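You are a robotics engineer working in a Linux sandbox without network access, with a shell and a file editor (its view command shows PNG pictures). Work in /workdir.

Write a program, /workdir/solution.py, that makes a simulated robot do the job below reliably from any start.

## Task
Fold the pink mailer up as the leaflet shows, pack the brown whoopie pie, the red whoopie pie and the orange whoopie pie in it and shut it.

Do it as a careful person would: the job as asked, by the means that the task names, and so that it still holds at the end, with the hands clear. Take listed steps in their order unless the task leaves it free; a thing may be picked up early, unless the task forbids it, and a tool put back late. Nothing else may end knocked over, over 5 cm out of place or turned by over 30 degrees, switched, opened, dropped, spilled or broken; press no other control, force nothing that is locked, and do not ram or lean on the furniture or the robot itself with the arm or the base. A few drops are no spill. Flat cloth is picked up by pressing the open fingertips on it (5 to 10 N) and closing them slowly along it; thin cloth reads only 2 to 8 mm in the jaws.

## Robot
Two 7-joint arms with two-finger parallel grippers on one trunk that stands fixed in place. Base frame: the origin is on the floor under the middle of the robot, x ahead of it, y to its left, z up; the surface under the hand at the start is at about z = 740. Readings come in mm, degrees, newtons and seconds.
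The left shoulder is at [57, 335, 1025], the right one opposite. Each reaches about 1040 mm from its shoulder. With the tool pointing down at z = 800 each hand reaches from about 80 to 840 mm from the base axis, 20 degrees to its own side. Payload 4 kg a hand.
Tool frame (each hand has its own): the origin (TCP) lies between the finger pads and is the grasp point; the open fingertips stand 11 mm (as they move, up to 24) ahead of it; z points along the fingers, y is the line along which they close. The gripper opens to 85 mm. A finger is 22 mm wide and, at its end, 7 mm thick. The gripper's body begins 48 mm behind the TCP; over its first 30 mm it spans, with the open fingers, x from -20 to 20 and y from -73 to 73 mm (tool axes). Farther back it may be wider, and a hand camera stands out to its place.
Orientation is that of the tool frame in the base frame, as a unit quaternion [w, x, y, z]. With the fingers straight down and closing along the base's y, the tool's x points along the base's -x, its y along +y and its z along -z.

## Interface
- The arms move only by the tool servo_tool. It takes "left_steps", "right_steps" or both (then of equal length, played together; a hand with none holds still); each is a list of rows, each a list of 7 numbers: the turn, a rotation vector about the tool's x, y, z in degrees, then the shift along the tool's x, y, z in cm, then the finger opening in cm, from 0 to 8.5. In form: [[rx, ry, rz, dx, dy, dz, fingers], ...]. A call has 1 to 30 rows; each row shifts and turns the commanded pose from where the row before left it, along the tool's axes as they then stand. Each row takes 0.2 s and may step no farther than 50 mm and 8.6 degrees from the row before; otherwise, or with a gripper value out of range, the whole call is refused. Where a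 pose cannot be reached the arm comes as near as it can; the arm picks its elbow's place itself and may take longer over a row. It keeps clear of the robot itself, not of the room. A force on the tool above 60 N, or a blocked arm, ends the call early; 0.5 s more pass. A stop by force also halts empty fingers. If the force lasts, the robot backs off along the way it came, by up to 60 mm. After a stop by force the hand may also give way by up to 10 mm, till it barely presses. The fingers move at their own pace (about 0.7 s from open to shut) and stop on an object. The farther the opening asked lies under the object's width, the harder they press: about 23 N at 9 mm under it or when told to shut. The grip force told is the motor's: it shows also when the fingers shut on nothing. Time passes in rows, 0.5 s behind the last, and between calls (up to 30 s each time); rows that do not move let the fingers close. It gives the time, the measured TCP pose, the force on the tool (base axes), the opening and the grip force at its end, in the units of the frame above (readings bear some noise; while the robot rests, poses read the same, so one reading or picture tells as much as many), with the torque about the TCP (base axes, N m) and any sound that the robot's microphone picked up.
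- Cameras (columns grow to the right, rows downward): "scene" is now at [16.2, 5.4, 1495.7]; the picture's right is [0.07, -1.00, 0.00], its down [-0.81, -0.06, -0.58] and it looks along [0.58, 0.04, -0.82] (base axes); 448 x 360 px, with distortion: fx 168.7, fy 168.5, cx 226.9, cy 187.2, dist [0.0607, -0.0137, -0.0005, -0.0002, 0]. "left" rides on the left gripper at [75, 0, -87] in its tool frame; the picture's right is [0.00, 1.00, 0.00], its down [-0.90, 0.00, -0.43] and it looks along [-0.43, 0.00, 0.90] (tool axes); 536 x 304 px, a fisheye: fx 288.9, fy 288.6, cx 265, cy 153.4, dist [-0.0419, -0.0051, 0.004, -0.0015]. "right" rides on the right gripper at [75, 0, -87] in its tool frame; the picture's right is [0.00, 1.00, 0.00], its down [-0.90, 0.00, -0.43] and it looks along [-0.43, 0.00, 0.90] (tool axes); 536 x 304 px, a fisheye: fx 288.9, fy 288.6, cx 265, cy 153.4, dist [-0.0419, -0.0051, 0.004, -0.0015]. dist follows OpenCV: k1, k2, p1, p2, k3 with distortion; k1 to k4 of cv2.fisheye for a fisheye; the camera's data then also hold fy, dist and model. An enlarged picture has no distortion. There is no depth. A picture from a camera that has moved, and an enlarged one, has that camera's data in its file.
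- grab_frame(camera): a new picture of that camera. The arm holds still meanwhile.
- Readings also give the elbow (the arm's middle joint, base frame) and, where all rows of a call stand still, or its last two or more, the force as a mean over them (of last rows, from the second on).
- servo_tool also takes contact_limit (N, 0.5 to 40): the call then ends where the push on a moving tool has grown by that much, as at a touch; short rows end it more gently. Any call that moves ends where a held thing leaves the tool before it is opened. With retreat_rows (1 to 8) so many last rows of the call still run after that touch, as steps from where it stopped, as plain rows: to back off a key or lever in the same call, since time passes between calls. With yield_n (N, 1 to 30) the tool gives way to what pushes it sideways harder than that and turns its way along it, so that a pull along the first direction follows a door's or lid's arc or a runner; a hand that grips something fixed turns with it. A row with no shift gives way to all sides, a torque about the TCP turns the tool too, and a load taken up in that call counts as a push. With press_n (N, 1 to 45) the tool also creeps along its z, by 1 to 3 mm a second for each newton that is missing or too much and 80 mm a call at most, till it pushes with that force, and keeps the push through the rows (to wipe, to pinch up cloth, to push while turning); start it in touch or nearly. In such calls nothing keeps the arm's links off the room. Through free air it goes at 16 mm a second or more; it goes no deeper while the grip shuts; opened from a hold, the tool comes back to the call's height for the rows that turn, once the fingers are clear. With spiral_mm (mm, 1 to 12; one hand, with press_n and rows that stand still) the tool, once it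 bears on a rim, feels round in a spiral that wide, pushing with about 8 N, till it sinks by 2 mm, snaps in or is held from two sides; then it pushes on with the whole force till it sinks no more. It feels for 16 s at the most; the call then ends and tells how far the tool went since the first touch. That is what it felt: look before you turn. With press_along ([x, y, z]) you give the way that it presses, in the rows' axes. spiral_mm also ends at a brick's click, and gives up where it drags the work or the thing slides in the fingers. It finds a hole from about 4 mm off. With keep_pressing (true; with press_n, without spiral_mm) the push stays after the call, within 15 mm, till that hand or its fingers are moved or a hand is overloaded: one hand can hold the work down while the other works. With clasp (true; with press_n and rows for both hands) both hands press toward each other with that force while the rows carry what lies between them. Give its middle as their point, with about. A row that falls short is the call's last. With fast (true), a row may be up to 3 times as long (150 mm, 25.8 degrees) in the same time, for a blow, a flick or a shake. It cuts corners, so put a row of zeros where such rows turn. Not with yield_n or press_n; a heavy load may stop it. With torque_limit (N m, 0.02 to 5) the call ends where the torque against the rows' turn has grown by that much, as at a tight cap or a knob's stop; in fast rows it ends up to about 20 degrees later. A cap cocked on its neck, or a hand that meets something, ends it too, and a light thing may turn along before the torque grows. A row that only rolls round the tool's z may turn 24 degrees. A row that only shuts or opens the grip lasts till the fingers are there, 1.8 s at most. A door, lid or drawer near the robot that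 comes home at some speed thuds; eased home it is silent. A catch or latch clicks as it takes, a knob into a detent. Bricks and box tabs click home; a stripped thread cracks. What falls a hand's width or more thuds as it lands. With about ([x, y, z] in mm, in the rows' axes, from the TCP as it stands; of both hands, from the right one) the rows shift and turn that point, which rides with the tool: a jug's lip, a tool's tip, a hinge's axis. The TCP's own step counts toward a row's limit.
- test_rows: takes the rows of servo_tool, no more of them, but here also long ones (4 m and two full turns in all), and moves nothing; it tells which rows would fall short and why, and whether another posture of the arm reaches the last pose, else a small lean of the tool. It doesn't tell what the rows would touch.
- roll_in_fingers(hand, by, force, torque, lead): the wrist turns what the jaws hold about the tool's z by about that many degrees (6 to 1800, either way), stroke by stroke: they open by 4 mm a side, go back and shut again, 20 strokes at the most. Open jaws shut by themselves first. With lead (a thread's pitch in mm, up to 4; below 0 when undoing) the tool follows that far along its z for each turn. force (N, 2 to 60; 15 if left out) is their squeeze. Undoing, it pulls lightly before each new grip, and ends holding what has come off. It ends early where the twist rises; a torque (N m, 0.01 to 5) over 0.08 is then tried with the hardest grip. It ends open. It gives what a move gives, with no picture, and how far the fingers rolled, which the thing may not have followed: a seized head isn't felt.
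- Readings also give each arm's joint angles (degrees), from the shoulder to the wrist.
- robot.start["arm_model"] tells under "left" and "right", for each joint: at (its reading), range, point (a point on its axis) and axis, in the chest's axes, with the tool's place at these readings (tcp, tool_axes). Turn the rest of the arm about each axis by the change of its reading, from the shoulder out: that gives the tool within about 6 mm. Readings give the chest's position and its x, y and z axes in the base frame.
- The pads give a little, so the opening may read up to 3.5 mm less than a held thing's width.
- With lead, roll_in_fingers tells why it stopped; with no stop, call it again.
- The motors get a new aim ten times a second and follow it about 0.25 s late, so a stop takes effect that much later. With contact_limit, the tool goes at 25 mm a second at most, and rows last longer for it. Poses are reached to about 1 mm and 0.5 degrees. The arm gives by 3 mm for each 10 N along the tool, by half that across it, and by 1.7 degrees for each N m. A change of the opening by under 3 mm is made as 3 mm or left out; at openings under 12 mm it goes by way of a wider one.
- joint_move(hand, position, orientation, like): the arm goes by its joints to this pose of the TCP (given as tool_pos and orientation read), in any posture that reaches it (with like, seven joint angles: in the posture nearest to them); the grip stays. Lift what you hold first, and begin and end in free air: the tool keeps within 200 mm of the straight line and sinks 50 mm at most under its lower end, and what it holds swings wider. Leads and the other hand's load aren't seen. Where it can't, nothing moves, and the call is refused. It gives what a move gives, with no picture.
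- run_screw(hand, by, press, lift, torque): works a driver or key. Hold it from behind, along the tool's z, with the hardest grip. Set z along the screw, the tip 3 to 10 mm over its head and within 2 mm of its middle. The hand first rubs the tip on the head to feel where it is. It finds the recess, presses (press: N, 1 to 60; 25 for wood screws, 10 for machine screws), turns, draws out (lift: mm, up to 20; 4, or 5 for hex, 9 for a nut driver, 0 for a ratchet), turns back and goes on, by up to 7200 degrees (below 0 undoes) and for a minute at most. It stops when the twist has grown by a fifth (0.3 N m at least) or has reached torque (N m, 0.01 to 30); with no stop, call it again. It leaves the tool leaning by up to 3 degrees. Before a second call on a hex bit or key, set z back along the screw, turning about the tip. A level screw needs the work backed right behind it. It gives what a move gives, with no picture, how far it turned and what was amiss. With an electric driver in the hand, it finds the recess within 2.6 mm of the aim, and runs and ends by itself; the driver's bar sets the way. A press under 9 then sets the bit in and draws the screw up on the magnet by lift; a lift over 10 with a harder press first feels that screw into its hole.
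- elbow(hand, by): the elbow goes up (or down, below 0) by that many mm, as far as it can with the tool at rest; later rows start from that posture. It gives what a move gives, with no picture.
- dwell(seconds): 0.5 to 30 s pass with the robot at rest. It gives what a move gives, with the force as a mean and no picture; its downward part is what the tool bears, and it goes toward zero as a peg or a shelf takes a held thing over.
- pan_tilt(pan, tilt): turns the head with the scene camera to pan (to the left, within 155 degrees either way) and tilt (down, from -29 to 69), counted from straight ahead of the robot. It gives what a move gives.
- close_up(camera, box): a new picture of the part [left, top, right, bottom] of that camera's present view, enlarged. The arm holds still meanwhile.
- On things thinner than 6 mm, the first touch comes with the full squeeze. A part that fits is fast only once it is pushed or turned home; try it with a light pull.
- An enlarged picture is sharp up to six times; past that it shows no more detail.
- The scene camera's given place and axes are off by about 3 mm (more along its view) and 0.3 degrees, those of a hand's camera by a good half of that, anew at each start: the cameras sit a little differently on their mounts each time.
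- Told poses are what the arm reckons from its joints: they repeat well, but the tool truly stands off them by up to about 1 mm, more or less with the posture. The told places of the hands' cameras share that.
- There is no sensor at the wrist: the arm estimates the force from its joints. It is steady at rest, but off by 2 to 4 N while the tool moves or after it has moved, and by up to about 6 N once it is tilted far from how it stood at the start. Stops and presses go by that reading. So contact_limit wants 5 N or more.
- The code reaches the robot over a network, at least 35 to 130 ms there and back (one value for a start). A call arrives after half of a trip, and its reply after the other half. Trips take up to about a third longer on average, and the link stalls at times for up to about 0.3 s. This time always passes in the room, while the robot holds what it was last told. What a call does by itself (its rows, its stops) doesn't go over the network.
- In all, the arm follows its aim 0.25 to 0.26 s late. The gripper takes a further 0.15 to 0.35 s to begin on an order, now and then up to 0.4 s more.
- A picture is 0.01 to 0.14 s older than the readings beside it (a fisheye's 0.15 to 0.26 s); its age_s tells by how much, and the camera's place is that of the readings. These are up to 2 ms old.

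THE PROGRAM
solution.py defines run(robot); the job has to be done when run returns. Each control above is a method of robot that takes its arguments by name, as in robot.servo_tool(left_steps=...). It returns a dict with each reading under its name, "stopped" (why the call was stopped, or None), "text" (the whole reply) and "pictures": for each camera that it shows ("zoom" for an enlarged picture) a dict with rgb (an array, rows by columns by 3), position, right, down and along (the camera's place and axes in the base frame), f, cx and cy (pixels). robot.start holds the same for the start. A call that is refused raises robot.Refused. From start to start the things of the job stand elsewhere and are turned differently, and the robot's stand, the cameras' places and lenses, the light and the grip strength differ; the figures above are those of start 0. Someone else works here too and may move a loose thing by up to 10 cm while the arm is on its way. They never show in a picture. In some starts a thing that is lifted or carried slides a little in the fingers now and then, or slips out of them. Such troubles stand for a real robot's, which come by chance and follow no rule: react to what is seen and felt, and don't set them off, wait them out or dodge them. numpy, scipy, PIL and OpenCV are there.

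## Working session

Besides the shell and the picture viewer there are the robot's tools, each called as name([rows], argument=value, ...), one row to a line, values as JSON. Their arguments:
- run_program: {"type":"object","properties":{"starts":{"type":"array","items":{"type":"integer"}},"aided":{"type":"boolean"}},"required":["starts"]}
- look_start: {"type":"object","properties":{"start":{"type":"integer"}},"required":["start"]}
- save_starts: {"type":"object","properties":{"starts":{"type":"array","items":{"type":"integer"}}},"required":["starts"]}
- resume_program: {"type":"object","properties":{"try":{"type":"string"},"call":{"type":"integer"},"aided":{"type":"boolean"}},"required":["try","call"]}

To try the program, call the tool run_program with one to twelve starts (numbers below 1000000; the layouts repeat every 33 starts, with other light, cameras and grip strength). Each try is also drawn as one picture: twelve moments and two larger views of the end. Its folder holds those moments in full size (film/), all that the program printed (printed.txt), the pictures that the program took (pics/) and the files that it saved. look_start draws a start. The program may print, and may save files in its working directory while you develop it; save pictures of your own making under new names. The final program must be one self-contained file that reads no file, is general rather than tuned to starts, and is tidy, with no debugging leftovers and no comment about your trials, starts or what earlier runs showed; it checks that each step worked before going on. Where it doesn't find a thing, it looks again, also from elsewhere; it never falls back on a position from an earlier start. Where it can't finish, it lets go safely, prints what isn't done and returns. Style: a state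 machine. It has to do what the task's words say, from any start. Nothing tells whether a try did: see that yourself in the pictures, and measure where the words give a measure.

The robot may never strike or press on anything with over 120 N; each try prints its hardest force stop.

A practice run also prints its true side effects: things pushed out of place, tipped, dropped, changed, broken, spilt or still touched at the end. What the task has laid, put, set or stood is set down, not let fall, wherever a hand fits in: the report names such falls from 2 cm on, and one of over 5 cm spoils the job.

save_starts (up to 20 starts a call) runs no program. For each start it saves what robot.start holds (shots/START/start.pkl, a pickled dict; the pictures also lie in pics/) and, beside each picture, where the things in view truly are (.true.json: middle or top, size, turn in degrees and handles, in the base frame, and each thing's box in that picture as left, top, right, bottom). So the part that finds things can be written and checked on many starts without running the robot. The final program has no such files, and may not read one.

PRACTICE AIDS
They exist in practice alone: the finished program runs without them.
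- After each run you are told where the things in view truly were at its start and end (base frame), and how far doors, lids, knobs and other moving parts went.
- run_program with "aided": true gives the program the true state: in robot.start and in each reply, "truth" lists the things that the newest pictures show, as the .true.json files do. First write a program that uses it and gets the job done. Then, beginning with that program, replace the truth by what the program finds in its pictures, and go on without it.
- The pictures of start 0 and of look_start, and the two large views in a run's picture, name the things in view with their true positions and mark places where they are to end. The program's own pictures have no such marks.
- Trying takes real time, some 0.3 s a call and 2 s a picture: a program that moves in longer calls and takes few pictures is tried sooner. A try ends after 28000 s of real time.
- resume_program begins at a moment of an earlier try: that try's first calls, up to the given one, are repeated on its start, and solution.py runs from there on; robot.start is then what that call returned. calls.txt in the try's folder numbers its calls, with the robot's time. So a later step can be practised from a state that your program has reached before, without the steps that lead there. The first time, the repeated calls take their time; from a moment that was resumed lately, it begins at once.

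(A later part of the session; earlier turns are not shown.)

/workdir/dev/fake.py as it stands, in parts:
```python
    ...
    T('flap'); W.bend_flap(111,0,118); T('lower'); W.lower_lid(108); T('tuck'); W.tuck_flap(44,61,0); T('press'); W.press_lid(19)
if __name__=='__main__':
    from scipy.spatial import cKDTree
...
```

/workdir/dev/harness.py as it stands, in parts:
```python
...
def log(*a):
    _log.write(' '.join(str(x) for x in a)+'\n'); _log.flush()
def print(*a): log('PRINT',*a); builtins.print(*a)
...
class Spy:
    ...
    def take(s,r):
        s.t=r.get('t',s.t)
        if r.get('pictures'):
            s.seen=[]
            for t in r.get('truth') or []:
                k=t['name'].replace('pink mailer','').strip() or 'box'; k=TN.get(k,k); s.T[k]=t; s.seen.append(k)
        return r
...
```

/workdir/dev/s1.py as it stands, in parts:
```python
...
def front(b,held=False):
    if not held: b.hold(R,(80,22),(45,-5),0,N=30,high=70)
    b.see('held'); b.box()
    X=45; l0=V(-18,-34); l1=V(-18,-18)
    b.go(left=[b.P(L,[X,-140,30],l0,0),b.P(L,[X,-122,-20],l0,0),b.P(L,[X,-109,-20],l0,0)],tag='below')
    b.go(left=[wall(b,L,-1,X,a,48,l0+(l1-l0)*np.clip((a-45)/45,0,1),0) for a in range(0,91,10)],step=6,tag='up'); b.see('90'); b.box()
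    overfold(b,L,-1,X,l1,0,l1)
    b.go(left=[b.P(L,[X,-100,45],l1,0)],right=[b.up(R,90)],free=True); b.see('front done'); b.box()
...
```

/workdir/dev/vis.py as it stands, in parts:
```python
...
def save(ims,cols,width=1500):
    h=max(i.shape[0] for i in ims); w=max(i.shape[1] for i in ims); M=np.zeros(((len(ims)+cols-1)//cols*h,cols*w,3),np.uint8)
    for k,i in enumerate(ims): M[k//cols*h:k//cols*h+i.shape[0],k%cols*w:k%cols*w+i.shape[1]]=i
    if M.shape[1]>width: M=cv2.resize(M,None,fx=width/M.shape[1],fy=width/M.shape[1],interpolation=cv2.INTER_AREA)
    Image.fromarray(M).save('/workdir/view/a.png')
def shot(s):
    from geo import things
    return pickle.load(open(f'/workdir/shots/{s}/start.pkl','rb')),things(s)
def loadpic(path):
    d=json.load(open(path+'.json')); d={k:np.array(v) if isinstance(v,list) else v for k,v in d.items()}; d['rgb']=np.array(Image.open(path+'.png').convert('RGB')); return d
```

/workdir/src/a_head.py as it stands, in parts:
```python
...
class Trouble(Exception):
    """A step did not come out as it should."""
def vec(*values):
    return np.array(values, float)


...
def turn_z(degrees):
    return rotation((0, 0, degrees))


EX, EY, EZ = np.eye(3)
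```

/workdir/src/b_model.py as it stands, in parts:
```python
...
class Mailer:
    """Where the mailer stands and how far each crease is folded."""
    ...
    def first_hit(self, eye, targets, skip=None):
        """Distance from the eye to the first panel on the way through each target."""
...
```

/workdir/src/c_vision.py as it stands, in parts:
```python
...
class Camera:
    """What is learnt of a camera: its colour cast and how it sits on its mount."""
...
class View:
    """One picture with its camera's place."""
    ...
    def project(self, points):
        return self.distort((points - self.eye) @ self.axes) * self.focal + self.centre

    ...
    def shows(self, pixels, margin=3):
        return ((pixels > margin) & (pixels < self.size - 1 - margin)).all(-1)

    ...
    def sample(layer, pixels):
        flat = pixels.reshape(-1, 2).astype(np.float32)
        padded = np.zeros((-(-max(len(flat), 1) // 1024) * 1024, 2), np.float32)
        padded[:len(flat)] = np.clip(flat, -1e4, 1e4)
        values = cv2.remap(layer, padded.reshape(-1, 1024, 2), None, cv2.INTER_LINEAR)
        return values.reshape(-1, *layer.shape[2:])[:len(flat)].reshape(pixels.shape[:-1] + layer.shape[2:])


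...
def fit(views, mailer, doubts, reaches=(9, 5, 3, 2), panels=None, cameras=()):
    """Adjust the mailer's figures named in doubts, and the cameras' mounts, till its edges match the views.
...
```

run_program(starts=[0,13,18,20], aided=true)

```text
start 0: the program ran to its end; ended at 8 s after 5 calls; force stops 0; side effects: none; picture: runs/056_start0/film.png
truly, at the start (base frame, mm): pink mailer middle [477.0, -134.0, 741.0], turned -120.0 degrees; brown whoopie pie middle [563.0, 235.0, 766.0], turned -23.0 degrees; pink mailer inside top [480.0, -136.0, 743.0], turned -120.0 degrees; red whoopie pie middle [646.0, 220.0, 766.0], turned -10.0 degrees; orange whoopie pie middle [729.0, 206.0, 766.0], turned 4.0 degrees; berry cream round middle [630.0, 334.0, 750.0], turned 74.0 degrees; serving board middle [646.0, 220.0, 745.0], turned -10.0 degrees; pink mailer right outer wall middle [411.0, -249.0, 741.0], turned to -0.0 degrees (shut 90.0, open 0.0); pink mailer right front ear middle [347.0, -201.0, 741.0], turned to -0.0 degrees (shut 90.0, open 0.0); pink mailer right wall top middle [395.0, -277.0, 741.0], turned to -0.0 degrees (shut 90.0, open 0.0); pink mailer front wall middle [407.0, -94.0, 741.0], turned to 0.0 degrees (shut 90.0, open 0.0); vanilla cream round middle [710.0, 311.0, 750.0], turned 74.0 degrees; pink mailer right back ear middle [485.0, -280.0, 741.0], turned to 0.0 degrees (shut 90.0, open 0.0); vanilla cream round middle [654.0, 414.0, 750.0], turned 74.0 degrees; pink mailer right inner wall middle [379.0, -305.0, 741.0], turned to -0.0 degrees (shut 90.0, open 0.0); pink mailer back wall middle [547.0, -174.0, 741.0], turned to -0.0 degrees (shut 90.0, open 0.0)
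truly, at the end (base frame, mm): pink mailer middle [477.0, -134.0, 741.0], turned -120.0 degrees; brown whoopie pie middle [563.0, 235.0, 766.0], turned -23.0 degrees; pink mailer inside top [480.0, -136.0, 743.0], turned -120.0 degrees; red whoopie pie middle [646.0, 220.0, 766.0], turned -10.0 degrees; orange whoopie pie middle [729.0, 206.0, 766.0], turned 4.0 degrees; pink mailer right inner wall middle [379.0, -305.0, 741.0], turned to -0.0 degrees (shut 90.0, open 0.0); pink mailer right wall top middle [395.0, -277.0, 741.0], turned to -0.0 degrees (shut 90.0, open 0.0); pink mailer right outer wall middle [411.0, -249.0, 741.0], turned to -0.0 degrees (shut 90.0, open 0.0); pink mailer right back ear middle [485.0, -280.0, 741.0], turned to 0.0 degrees (shut 90.0, open 0.0); pink mailer right front ear middle [347.0, -201.0, 741.0], turned to -0.0 degrees (shut 90.0, open 0.0); pink mailer right lid wing middle [559.0, -312.0, 741.0], turned to 0.0 degrees (shut 90.0, open 0.0); berry cream round middle [630.0, 334.0, 750.0], turned 74.0 degrees; vanilla cream round middle [654.0, 414.0, 750.0], turned 74.0 degrees; pink mailer back wall middle [547.0, -174.0, 741.0], turned to -0.0 degrees (shut 90.0, open 0.0); pink mailer front wall middle [407.0, -94.0, 741.0], turned to 0.0 degrees (shut 90.0, open 0.0); pink mailer lid middle [615.0, -213.0, 741.0], turned to -0.0 degrees (shut 90.0, open 0.0)
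truly, parts that move: pink mailer right outer wall turns from 90 (shut) to 0 (open) degrees: -0 at the start, -0 to -0 on the way, -0 at the end; pink mailer right front ear turns from 90 (shut) to 0 (open) degrees: -0 at the start, -0 to -0 on the way, -0 at the end; pink mailer right wall top turns from 90 (shut) to 0 (open) degrees: -0 at the start, -0 to -0 on the way, -0 at the end; pink mailer front wall turns from 90 (shut) to 0 (open) degrees: 0 at the start, 0 to 0 on the way, 0 at the end; pink mailer right back ear turns from 90 (shut) to 0 (open) degrees: 0 at the start, 0 to 0 on the way, 0 at the end; pink mailer right inner wall turns from 90 (shut) to 0 (open) degrees: -0 at the start, -0 to -0 on the way, -0 at the end; pink mailer back wall turns from 90 (shut) to 0 (open) degrees: -0 at the start, -0 to -0 on the way, -0 at the end; pink mailer right lid wing turns from 90 (shut) to 0 (open) degrees: 0 at the start, 0 to 0 on the way, 0 at the end

start 13: the program ran to its end; ended at 17 s after 5 calls; force stops 0; side effects: none; picture: runs/056_start13/film.png
truly, at the start (base frame, mm): pink mailer middle [645.0, -242.0, 741.0], turned -81.0 degrees; brown whoopie pie middle [899.0, 136.0, 766.0], turned 149.0 degrees; pink mailer inside top [649.0, -241.0, 743.0], turned -81.0 degrees; red whoopie pie middle [819.0, 160.0, 766.0], turned 163.0 degrees; orange whoopie pie middle [739.0, 185.0, 766.0], turned 177.0 degrees; pink mailer front wall middle [566.0, -255.0, 741.0], turned to 0.0 degrees (shut 90.0, open 0.0); pink mailer left front ear middle [547.0, -134.0, 741.0], turned to -0.0 degrees (shut 90.0, open 0.0); pink mailer left outer wall middle [624.0, -111.0, 741.0], turned to -0.0 degrees (shut 90.0, open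 0.0); pink mailer left wall top middle [618.0, -79.0, 741.0], turned to -0.0 degrees (shut 90.0, open 0.0); pink mailer right front ear middle [587.0, -375.0, 741.0], turned to -0.0 degrees (shut 90.0, open 0.0); pink mailer left inner wall middle [613.0, -48.0, 741.0], turned to -0.0 degrees (shut 90.0, open 0.0); pink mailer back wall middle [725.0, -228.0, 741.0], turned to -0.0 degrees (shut 90.0, open 0.0); pink mailer left back ear middle [703.0, -108.0, 741.0], turned to 0.0 degrees (shut 90.0, open 0.0); pink mailer right outer wall middle [667.0, -372.0, 741.0], turned to -0.0 degrees (shut 90.0, open 0.0); pink mailer right wall top middle [672.0, -404.0, 741.0], turned to -0.0 degrees (shut 90.0, open 0.0); pink mailer right back ear middle [743.0, -349.0, 741.0], turned to 0.0 degrees (shut 90.0, open 0.0)
truly, at the end (base frame, mm): pink mailer middle [645.0, -242.0, 741.0], turned -81.0 degrees; brown whoopie pie middle [899.0, 136.0, 766.0], turned 149.0 degrees; pink mailer inside top [649.0, -241.0, 743.0], turned -81.0 degrees; red whoopie pie middle [819.0, 160.0, 766.0], turned 163.0 degrees; orange whoopie pie middle [739.0, 185.0, 766.0], turned 177.0 degrees; pink mailer right front ear middle [587.0, -375.0, 741.0], turned to -0.0 degrees (shut 90.0, open 0.0); pink mailer front wall middle [566.0, -255.0, 741.0], turned to 0.0 degrees (shut 90.0, open 0.0); pink mailer right outer wall middle [667.0, -372.0, 741.0], turned to -0.0 degrees (shut 90.0, open 0.0); pink mailer right wall top middle [672.0, -404.0, 741.0], turned to -0.0 degrees (shut 90.0, open 0.0); pink mailer right inner wall middle [678.0, -435.0, 741.0], turned to -0.0 degrees (shut 90.0, open 0.0); pink mailer left front ear middle [547.0, -134.0, 741.0], turned to -0.0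 degrees (shut 90.0, open 0.0)
truly, parts that move: pink mailer front wall turns from 90 (shut) to 0 (open) degrees: 0 at the start, 0 to 0 on the way, 0 at the end; pink mailer left front ear turns from 90 (shut) to 0 (open) degrees: -0 at the start, -0 to -0 on the way, -0 at the end; pink mailer left outer wall turns from 90 (shut) to 0 (open) degrees: -0 at the start, -0 to -0 on the way, -0 at the end; pink mailer left wall top turns from 90 (shut) to 0 (open) degrees: -0 at the start, -0 to -0 on the way, -0 at the end; pink mailer right front ear turns from 90 (shut) to 0 (open) degrees: -0 at the start, -0 to -0 on the way, -0 at the end; pink mailer left inner wall turns from 90 (shut) to 0 (open) degrees: -0 at the start, -0 to -0 on the way, -0 at the end; pink mailer back wall turns from 90 (shut) to 0 (open) degrees: -0 at the start, -0 to -0 on the way, -0 at the end; pink mailer left back ear turns from 90 (shut) to 0 (open) degrees: 0 at the start, 0 to 0 on the way, 0 at the end

start 18: the program ran to its end; ended at 19 s after 5 calls; force stops 0; side effects: none; picture: runs/056_start18/film.png
truly, at the start (base frame, mm): pink mailer middle [574.0, -105.0, 742.0], turned -84.0 degrees; brown whoopie pie middle [844.0, 196.0, 766.0], turned 170.0 degrees; pink mailer inside top [578.0, -105.0, 743.0], turned -84.0 degrees; red whoopie pie middle [760.0, 190.0, 766.0], turned -176.0 degrees; orange whoopie pie middle [677.0, 184.0, 766.0], turned -162.0 degrees; pink mailer right front ear middle [509.0, -236.0, 742.0], turned to -0.0 degrees (shut 90.0, open 0.0); pink mailer front wall middle [494.0, -114.0, 742.0], turned to -0.0 degrees (shut 90.0, open 0.0); pink mailer right outer wall middle [589.0, -237.0, 742.0], turned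 to 0.0 degrees (shut 90.0, open 0.0); pink mailer right wall top middle [592.0, -269.0, 742.0], turned to -0.0 degrees (shut 90.0, open 0.0); pink mailer right inner wall middle [596.0, -300.0, 742.0], turned to -0.0 degrees (shut 90.0, open 0.0); pink mailer right back ear middle [666.0, -218.0, 742.0], turned to -0.0 degrees (shut 90.0, open 0.0); pink mailer back wall middle [654.0, -96.0, 742.0], turned to -0.0 degrees (shut 90.0, open 0.0); pink mailer left front ear middle [482.0, 8.0, 742.0], turned to -0.0 degrees (shut 90.0, open 0.0); pink mailer left outer wall middle [559.0, 27.0, 742.0], turned to 0.0 degrees (shut 90.0, open 0.0); pink mailer left inner wall middle [552.0, 90.0, 742.0], turned to -0.0 degrees (shut 90.0, open 0.0); pink mailer right lid wing middle [746.0, -200.0, 742.0], turned to -0.0 degrees (shut 90.0, open 0.0)
truly, at the end (base frame, mm): pink mailer middle [574.0, -105.0, 742.0], turned -84.0 degrees; brown whoopie pie middle [844.0, 196.0, 766.0], turned 170.0 degrees; pink mailer inside top [578.0, -105.0, 743.0], turned -84.0 degrees; red whoopie pie middle [760.0, 190.0, 766.0], turned -176.0 degrees; orange whoopie pie middle [677.0, 184.0, 766.0], turned -162.0 degrees; pink mailer right front ear middle [509.0, -236.0, 742.0], turned to -0.0 degrees (shut 90.0, open 0.0); pink mailer right inner wall middle [596.0, -300.0, 742.0], turned to -0.0 degrees (shut 90.0, open 0.0); pink mailer right wall top middle [592.0, -269.0, 742.0], turned to -0.0 degrees (shut 90.0, open 0.0); pink mailer right outer wall middle [589.0, -237.0, 742.0], turned to 0.0 degrees (shut 90.0, open 0.0); pink mailer front wall middle [494.0, -114.0, 742.0], turned to -0.0 degrees (shut 90.0, open 0.0)
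truly, parts that move: pink mailer right front ear turns from 90 (shut) to 0 (open) degrees: -0 at the start, -0 to -0 on the way, -0 at the end; pink mailer front wall turns from 90 (shut) to 0 (open) degrees: -0 at the start, -0 to -0 on the way, -0 at the end; pink mailer right outer wall turns from 90 (shut) to 0 (open) degrees: 0 at the start, 0 to 0 on the way, 0 at the end; pink mailer right wall top turns from 90 (shut) to 0 (open) degrees: -0 at the start, -0 to -0 on the way, -0 at the end; pink mailer right inner wall turns from 90 (shut) to 0 (open) degrees: -0 at the start, -0 to -0 on the way, -0 at the end; pink mailer right back ear turns from 90 (shut) to 0 (open) degrees: -0 at the start, -0 to -0 on the way, -0 at the end; pink mailer back wall turns from 90 (shut) to 0 (open) degrees: -0 at the start, -0 to -0 on the way, -0 at the end; pink mailer left front ear turns from 90 (shut) to 0 (open) degrees: -0 at the start, -0 to -0 on the way, -0 at the end

start 20: the program ran to its end; ended at 19 s after 5 calls; force stops 0; side effects: none; picture: runs/056_start20/film.png
truly, at the start (base frame, mm): pink mailer middle [580.0, -266.0, 741.0], turned -87.0 degrees; brown whoopie pie middle [760.0, -9.0, 766.0], turned 114.0 degrees; pink mailer inside top [584.0, -266.0, 743.0], turned -87.0 degrees; red whoopie pie middle [707.0, 57.0, 766.0], turned 128.0 degrees; orange whoopie pie middle [655.0, 123.0, 766.0], turned 142.0 degrees; pink mailer right front ear middle [508.0, -393.0, 741.0], turned to -0.0 degrees (shut 90.0, open 0.0); pink mailer front wall middle [500.0, -270.0, 741.0], turned to 0.0 degrees (shut 90.0, open 0.0); pink mailer right outer wall middle [587.0, -399.0, 741.0], turned to -0.0 degrees (shut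 90.0, open 0.0); pink mailer right wall top middle [589.0, -431.0, 741.0], turned to -0.0 degrees (shut 90.0, open 0.0); pink mailer right inner wall middle [590.0, -462.0, 741.0], turned to -0.0 degrees (shut 90.0, open 0.0); pink mailer right back ear middle [666.0, -384.0, 741.0], turned to 0.0 degrees (shut 90.0, open 0.0); pink mailer back wall middle [661.0, -262.0, 741.0], turned to -0.0 degrees (shut 90.0, open 0.0); pink mailer left front ear middle [495.0, -148.0, 741.0], turned to -0.0 degrees (shut 90.0, open 0.0); pink mailer left outer wall middle [573.0, -134.0, 741.0], turned to -0.0 degrees (shut 90.0, open 0.0); pink mailer right lid wing middle [746.0, -371.0, 741.0], turned to 0.0 degrees (shut 90.0, open 0.0); berry cream round middle [670.0, 328.0, 750.0], turned 90.0 degrees
truly, at the end (base frame, mm): pink mailer middle [580.0, -266.0, 741.0], turned -87.0 degrees; brown whoopie pie middle [760.0, -9.0, 766.0], turned 114.0 degrees; pink mailer inside top [584.0, -266.0, 743.0], turned -87.0 degrees; red whoopie pie middle [707.0, 57.0, 766.0], turned 128.0 degrees; orange whoopie pie middle [655.0, 123.0, 766.0], turned 142.0 degrees; pink mailer right front ear middle [508.0, -393.0, 741.0], turned to -0.0 degrees (shut 90.0, open 0.0); pink mailer front wall middle [500.0, -270.0, 741.0], turned to 0.0 degrees (shut 90.0, open 0.0); pink mailer right outer wall middle [587.0, -399.0, 741.0], turned to -0.0 degrees (shut 90.0, open 0.0); pink mailer right wall top middle [589.0, -431.0, 741.0], turned to -0.0 degrees (shut 90.0, open 0.0); pink mailer right inner wall middle [590.0, -462.0, 741.0], turned to -0.0 degrees (shut 90.0, open 0.0); pink mailer left front ear middle [495.0, -148.0, 741.0], turned to -0.0 degrees (shut 90.0, open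 0.0); vanilla cream round middle [671.0, 412.0, 750.0], turned 90.0 degrees; pink mailer right back ear middle [666.0, -384.0, 741.0], turned to 0.0 degrees (shut 90.0, open 0.0); berry cream round middle [670.0, 328.0, 750.0], turned 90.0 degrees; pink mailer back wall middle [661.0, -262.0, 741.0], turned to -0.0 degrees (shut 90.0, open 0.0)
truly, parts that move: pink mailer right front ear turns from 90 (shut) to 0 (open) degrees: -0 at the start, -0 to -0 on the way, -0 at the end; pink mailer front wall turns from 90 (shut) to 0 (open) degrees: 0 at the start, 0 to 0 on the way, 0 at the end; pink mailer right outer wall turns from 90 (shut) to 0 (open) degrees: -0 at the start, -0 to -0 on the way, -0 at the end; pink mailer right wall top turns from 90 (shut) to 0 (open) degrees: -0 at the start, -0 to -0 on the way, -0 at the end; pink mailer right inner wall turns from 90 (shut) to 0 (open) degrees: -0 at the start, -0 to -0 on the way, -0 at the end; pink mailer right back ear turns from 90 (shut) to 0 (open) degrees: 0 at the start, 0 to 0 on the way, 0 at the end; pink mailer back wall turns from 90 (shut) to 0 (open) degrees: -0 at the start, -0 to -0 on the way, -0 at the end; pink mailer left front ear turns from 90 (shut) to 0 (open) degrees: -0 at the start, -0 to -0 on the way, -0 at the end
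```

```bash
cd /workdir && cat runs/056_*/log.txt; ls runs/056_start0/pics; python3 - <<'EOF'
import sys; sys.path.insert(0,'dev')
from vis import *
ims=[]
for s in (0,13,18,20):
    for f in sorted(glob.glob(f'runs/056_start{s}/pics/*.png'))[-2:]:
        ims.append(np.array(Image.open(f).convert('RGB')))
        print(f,ims[-1].shape)
save(ims,4,1800)
EOF
```

```text
left [-73.1, 4.9, -58.7, 108.2, 4.3, 69.2, 103.2] [61.3, 362.1, 1444.0] 2.9 [ 350.   420.1 1013.6   -0.2    0.2  -90.2   85. ]
right [-72.6, 4.5, -57.8, 108.3, 3.8, 69.1, 103.5] [59.9, -358.9, 1445.1] 6.2 [ 349.3 -419.8 1013.5   -0.2   -0.2   90.    85. ]
[125, 133, 347, 246]
left [-72.8, 5.2, -58.8, 108.1, 4.8, 69.4, 102.1] [61.9, 363.9, 1443.9] 12.8 [ 350.2  420.4 1013.2    0.2    0.   -89.8   85. ]
right [-73.2, 4.9, -59.1, 108.2, 4.7, 69.2, 102.4] [61.1, -361.9, 1445.2] 15.9 [ 349.6 -419.9 1013.7   -0.1    0.2   90.    85. ]
[102, 121, 374, 260]
left [-72.2, 5.1, -58.0, 108.0, 4.4, 69.4, 102.5] [62.2, 363.0, 1444.0] 13.9 [ 350.1  419.4 1013.2   -0.     0.3  -89.8   85. ]
right [-72.6, 4.6, -57.8, 108.3, 4.0, 69.1, 103.3] [61.0, -359.9, 1445.1] 17.3 [ 349.5 -420.5 1013.6   -0.2   -0.1   89.8   85. ]
[114, 128, 360, 252]
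left [-73.7, 4.9, -59.4, 108.3, 4.4, 69.0, 103.1] [60.0, 361.9, 1444.0] 4.2 [ 350.   420.2 1013.    -0.2    0.1  -90.3   85. ]
right [-72.2, 5.0, -58.0, 108.2, 4.4, 69.2, 102.6] [60.9, -362.2, 1444.0] 17.7 [ 350.2 -419.8 1013.    -0.1   -0.1   89.8   85. ]
[112, 126, 362, 253]
000_left.json
000_left.png
000_right.json
000_right.png
000_scene.json
000_scene.png
005_scene.json
005_scene.png
006_zoom.json
006_zoom.png
runs/056_start0/pics/005_scene.png (360, 448, 3)
runs/056_start0/pics/006_zoom.png (358, 448, 3)
runs/056_start13/pics/005_scene.png (360, 448, 3)
runs/056_start13/pics/006_zoom.png (358, 448, 3)
runs/056_start18/pics/005_scene.png (360, 448, 3)
runs/056_start18/pics/006_zoom.png (358, 448, 3)
runs/056_start20/pics/005_scene.png (360, 448, 3)
runs/056_start20/pics/006_zoom.png (358, 448, 3)
```

View /workdir/view/a.png

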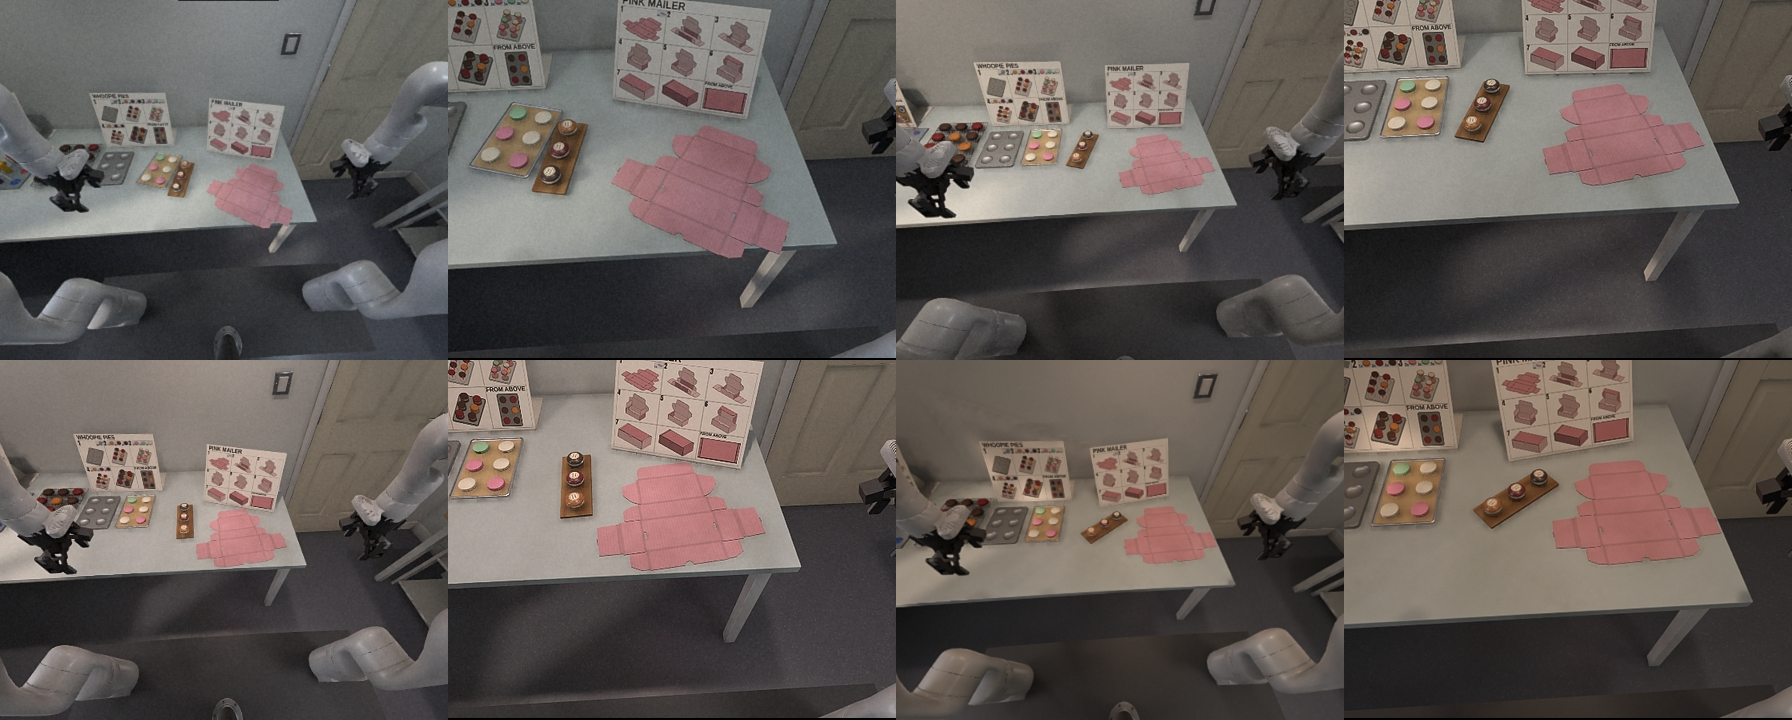

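```bash
cd /workdir && cat > src/d_table.py <<'EOF'


# ---------------------------------------------------------------------------------------------------
# The table and the pies
# ---------------------------------------------------------------------------------------------------

def table_edge(view, height, inward, offsets, stations):
    """The line along which the bright table top ends, as its inward normal and its offset, or None."""
    best = (0.05, None)
    for angle in np.arange(-8, 8.1, 1):
        normal = turn_z(angle) @ inward
        line = offsets[:, None, None] * normal + stations[:, None] * np.cross(EZ, normal) + height * EZ
        outside, rim, top = (np.log(view.sample(view.green, view.project(line + depth * normal)))
                             for depth in (-3, 4, 20))
        drop = np.minimum(np.minimum(rim, top) - outside, 0.5) - np.minimum(2 * np.abs(rim - top), 0.5)
        scores = np.where(top > -0.6, np.maximum(drop, 0), 0).mean(1)
        if scores.max() > best[0]:
            best = (scores.max(), (normal, offsets[scores.argmax()]))
    return best[1]


class Table:
    """The table seen from above: its near edges and how far each spot lies from what stands on it."""

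    CORNER = vec(200, -600)
    CELL = 4.0

    def __init__(self, view, mailer):
        self.view, self.height = view, mailer.z
        self.front = table_edge(view, mailer.z, EX, np.arange(260, 620, 1.5), np.arange(-400, 150, 10))
        if self.front is None:
            raise Trouble("the table's front edge is not to be seen")
        self.right = table_edge(view, mailer.z, EY, np.arange(-580, -200, 2.0), self.front[1] + np.arange(-260, -20, 8) - 2 * self.front[1])
        cells = np.stack(np.meshgrid(np.arange(220), np.arange(260)), -1)
        spots = np.dstack([self.CORNER + self.CELL * cells, np.full(cells.shape[:2], mailer.z)])
        pixels = view.project(spots)
        colour = np.log(cv2.GaussianBlur(view.sample(view.rgb, pixels), (0, 0), 0.8) + 0.05)
        contrast = cv2.morphologyEx(colour, cv2.MORPH_GRADIENT, np.ones((3, 3))).max(-1)
        card = np.isfinite(mailer.first_hit(view.eye, spots.reshape(-1, 3))).reshape(contrast.shape)
        ignored = (cv2.dilate(card.astype(np.uint8), np.ones((7, 7))) > 0) | (self.margin(spots) < 14)
        taken = ((contrast > 0.16) & view.shows(pixels) & ~ignored).astype(np.uint8)
        _, labels, stats, _ = cv2.connectedComponentsWithStats(taken)
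        taken = (taken & (stats[labels, cv2.CC_STAT_AREA] > 25)).astype(np.uint8)
        taken = cv2.morphologyEx(taken, cv2.MORPH_CLOSE, cv2.getStructuringElement(cv2.MORPH_ELLIPSE, (13, 13)))
        outside, inside = (cv2.distanceTransform(mask, cv2.DIST_L2, 5) for mask in (1 - taken, taken))
        self.distances = (np.minimum(outside, 100) - inside + 1) * self.CELL

    def margin(self, points):
        """How far points lie inside the table's edges."""
        return np.min([points @ normal - offset for normal, offset in filter(None, (self.front, self.right))], 0)

    def room(self, points):
        """How far points lie from the nearest thing on the table; below zero within it."""
        return View.sample(self.distances, np.clip((points[..., :2] - self.CORNER) / self.CELL, 0, (219, 259)))
EOF
sed -i 's/self.front\[1\] + np.arange(-260, -20, 8) - 2 \* self.front\[1\])/-self.front[1] - np.arange(20, 260, 8))/' src/d_table.py
cat > dev/t_table.py <<'EOF'
from vis import *
def tmap(t,m):
    cells=np.stack(np.meshgrid(np.arange(220),np.arange(260)),-1); sp=np.dstack([t.CORNER+4*cells,np.full(cells.shape[:2],740)])
    im=np.clip(t.view.sample(t.view.rgb,t.view.project(sp))*170,0,255).astype(np.uint8)
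    im[(t.distances<2)]//=np.array([1,2,3],np.uint8); im[abs(t.margin(sp))<2.1]=(255,255,0)
    return np.ascontiguousarray(np.rot90(im[::-1].transpose(1,0,2)[::-1],0))
if __name__=='__main__':
    ims=[]
    for s in range(33):
        st,T=shot(s); pic=st['pictures']['scene']
        if s in (0,13,18,20): pic=loadpic(f'/workdir/runs/056_start{s}/pics/006_zoom')
        v=View(pic,Camera('scene')); b=T['pink mailer']; m,_=fit([v],Mailer(*b['centre'][:2],b['yaw'],740),dict(x=10,y=10,yaw=3))
        t0=time.time(); t=Table(v,m); f=lambda e:e and (round(float(np.degrees(np.arctan2(e[0][1],e[0][0])))),float(e[1]))
        print(s,f(t.front),f(t.right),'dx %.1f'%(m.x-b['centre'][0]),'%.2f'%(time.time()-t0)); im=tmap(t,m); cv2.putText(im,str(s),(3,212),0,.6,(255,255,255),2); ims.append(im)
    save(ims,7,1900)
EOF
cd dev && python3 t_table.py
```

```text
Traceback (most recent call last):
  File "/workdir/dev/t_table.py", line 10, in <module>
    st,T=shot(s); pic=st['pictures']['scene']
         ~~~~^^^
  File "/workdir/dev/vis.py", line 19, in shot
    return pickle.load(open(f'/workdir/shots/{s}/start.pkl','rb')),things(s)
                                                                   ~~~~~~^^^
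  File "/workdir/dev/geo.py", line 5, in things
    d=json.load(open(f'shots/{s}/pics/000_{c}.true.json'))
                ~~~~^^^^^^^^^^^^^^^^^^^^^^^^^^^^^^^^^^^^^
FileNotFoundError: [Errno 2] No such file or directory: 'shots/0/pics/000_scene.true.json'
```

View /workdir/view/a.png

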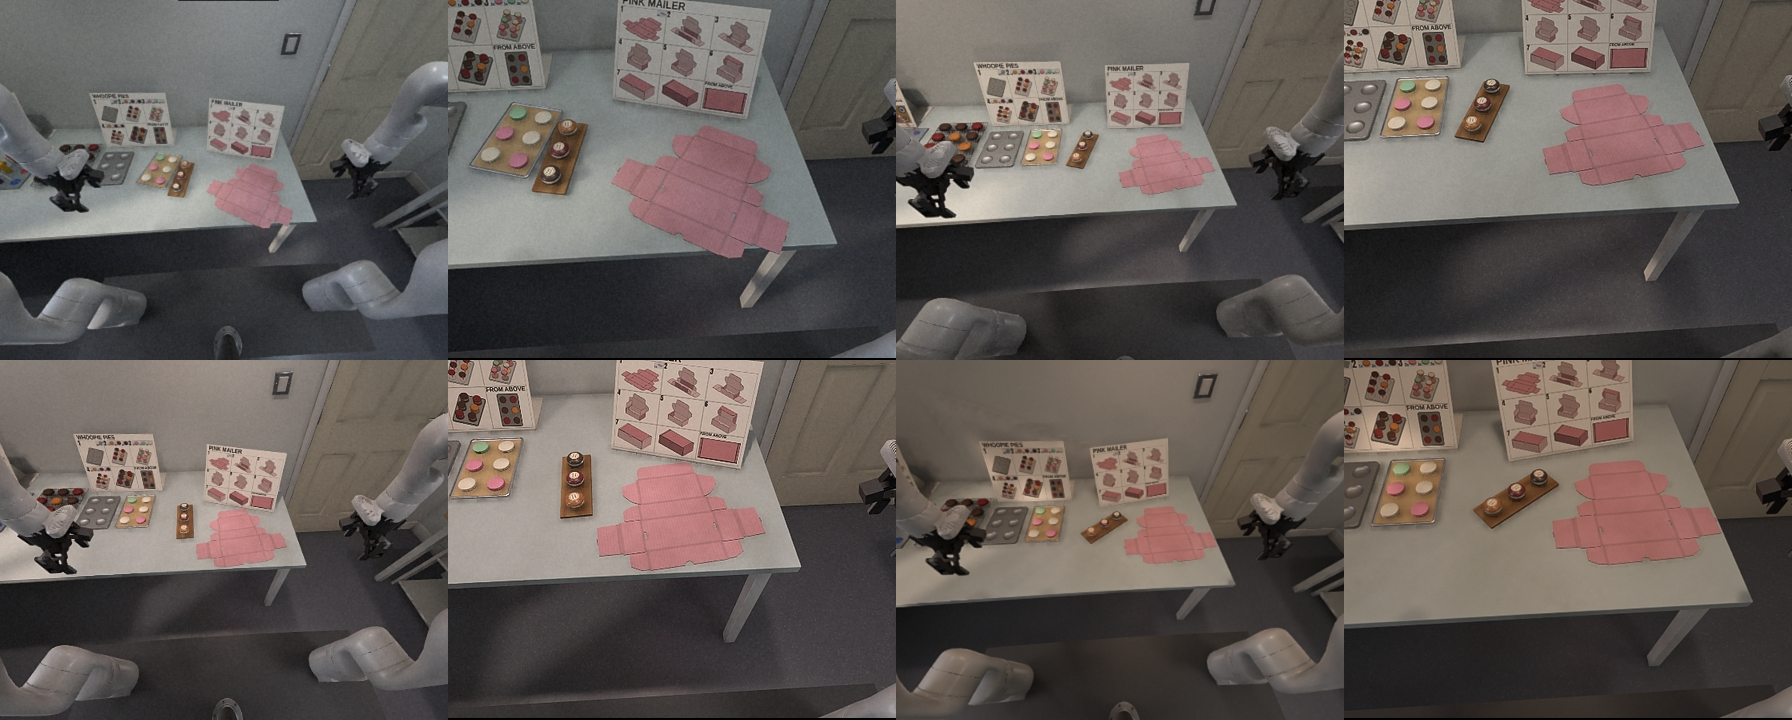

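```bash
cd /workdir && python3 dev/t_table.py | paste - - -
```

```text
0 (0, 341.0) (90, -452.0) dx -3.2 0.10	1 (0, 335.0) (90, -394.0) dx -10.0 0.12	2 (0, 339.5) (90, -496.0) dx -8.1 0.11
3 (-1, 341.0) (90, -340.0) dx -0.3 0.10	4 (0, 396.5) (90, -448.0) dx 0.6 0.11	5 (0, 443.0) (90, -444.0) dx -2.7 0.10
6 (-1, 342.5) (89, -488.0) dx -3.7 0.11	7 (0, 344.0) (90, -456.0) dx 0.5 0.10	8 (-1, 396.5) (90, -502.0) dx -1.8 0.11
9 (0, 393.5) (90, -444.0) dx -4.1 0.10	10 (-1, 339.5) (82, -436.0) dx -8.0 0.11	11 (0, 348.5) (90, -396.0) dx 2.5 0.11
12 (-2, 341.0) (90, -400.0) dx 1.9 0.11	13 (0, 446.0) (90, -506.0) dx 2.2 0.10	14 (0, 342.5) (91, -404.0) dx -3.6 0.11
15 (0, 341.0) (89, -388.0) dx -4.1 0.10	16 (0, 336.5) (90, -394.0) dx -9.7 0.10	17 (0, 344.0) (90, -498.0) dx -1.8 0.10
18 (0, 443.0) (90, -398.0) dx -1.3 0.09	19 (7, 347.0) (91, -510.0) dx 4.4 0.10	20 (0, 342.5) (90, -500.0) dx -3.6 0.09
21 (0, 441.5) (90, -400.0) dx -5.3 0.10	22 (0, 350.0) (90, -398.0) dx 3.4 0.11	23 (0, 350.0) (90, -400.0) dx 5.5 0.10
24 (0, 344.0) (90, -396.0) dx -1.1 0.11	25 (0, 345.5) (90, -448.0) dx -0.2 0.11	26 (0, 393.5) (90, -450.0) dx -2.0 0.11
27 (0, 344.0) (90, -398.0) dx -1.9 0.10	28 (0, 491.0) (90, -398.0) dx -5.8 0.11	29 (0, 344.0) (90, -498.0) dx -0.1 0.10
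30 (0, 339.5) (90, -496.0) dx -8.1 0.10	31 (0, 348.5) (90, -452.0) dx 3.1 0.11	32 (0, 309.5) (90, -450.0) dx -4.8 0.10all.py:447: RuntimeWarning: divide by zero encountered in log
all.py:449: RuntimeWarning: invalid value encountered in subtract
```

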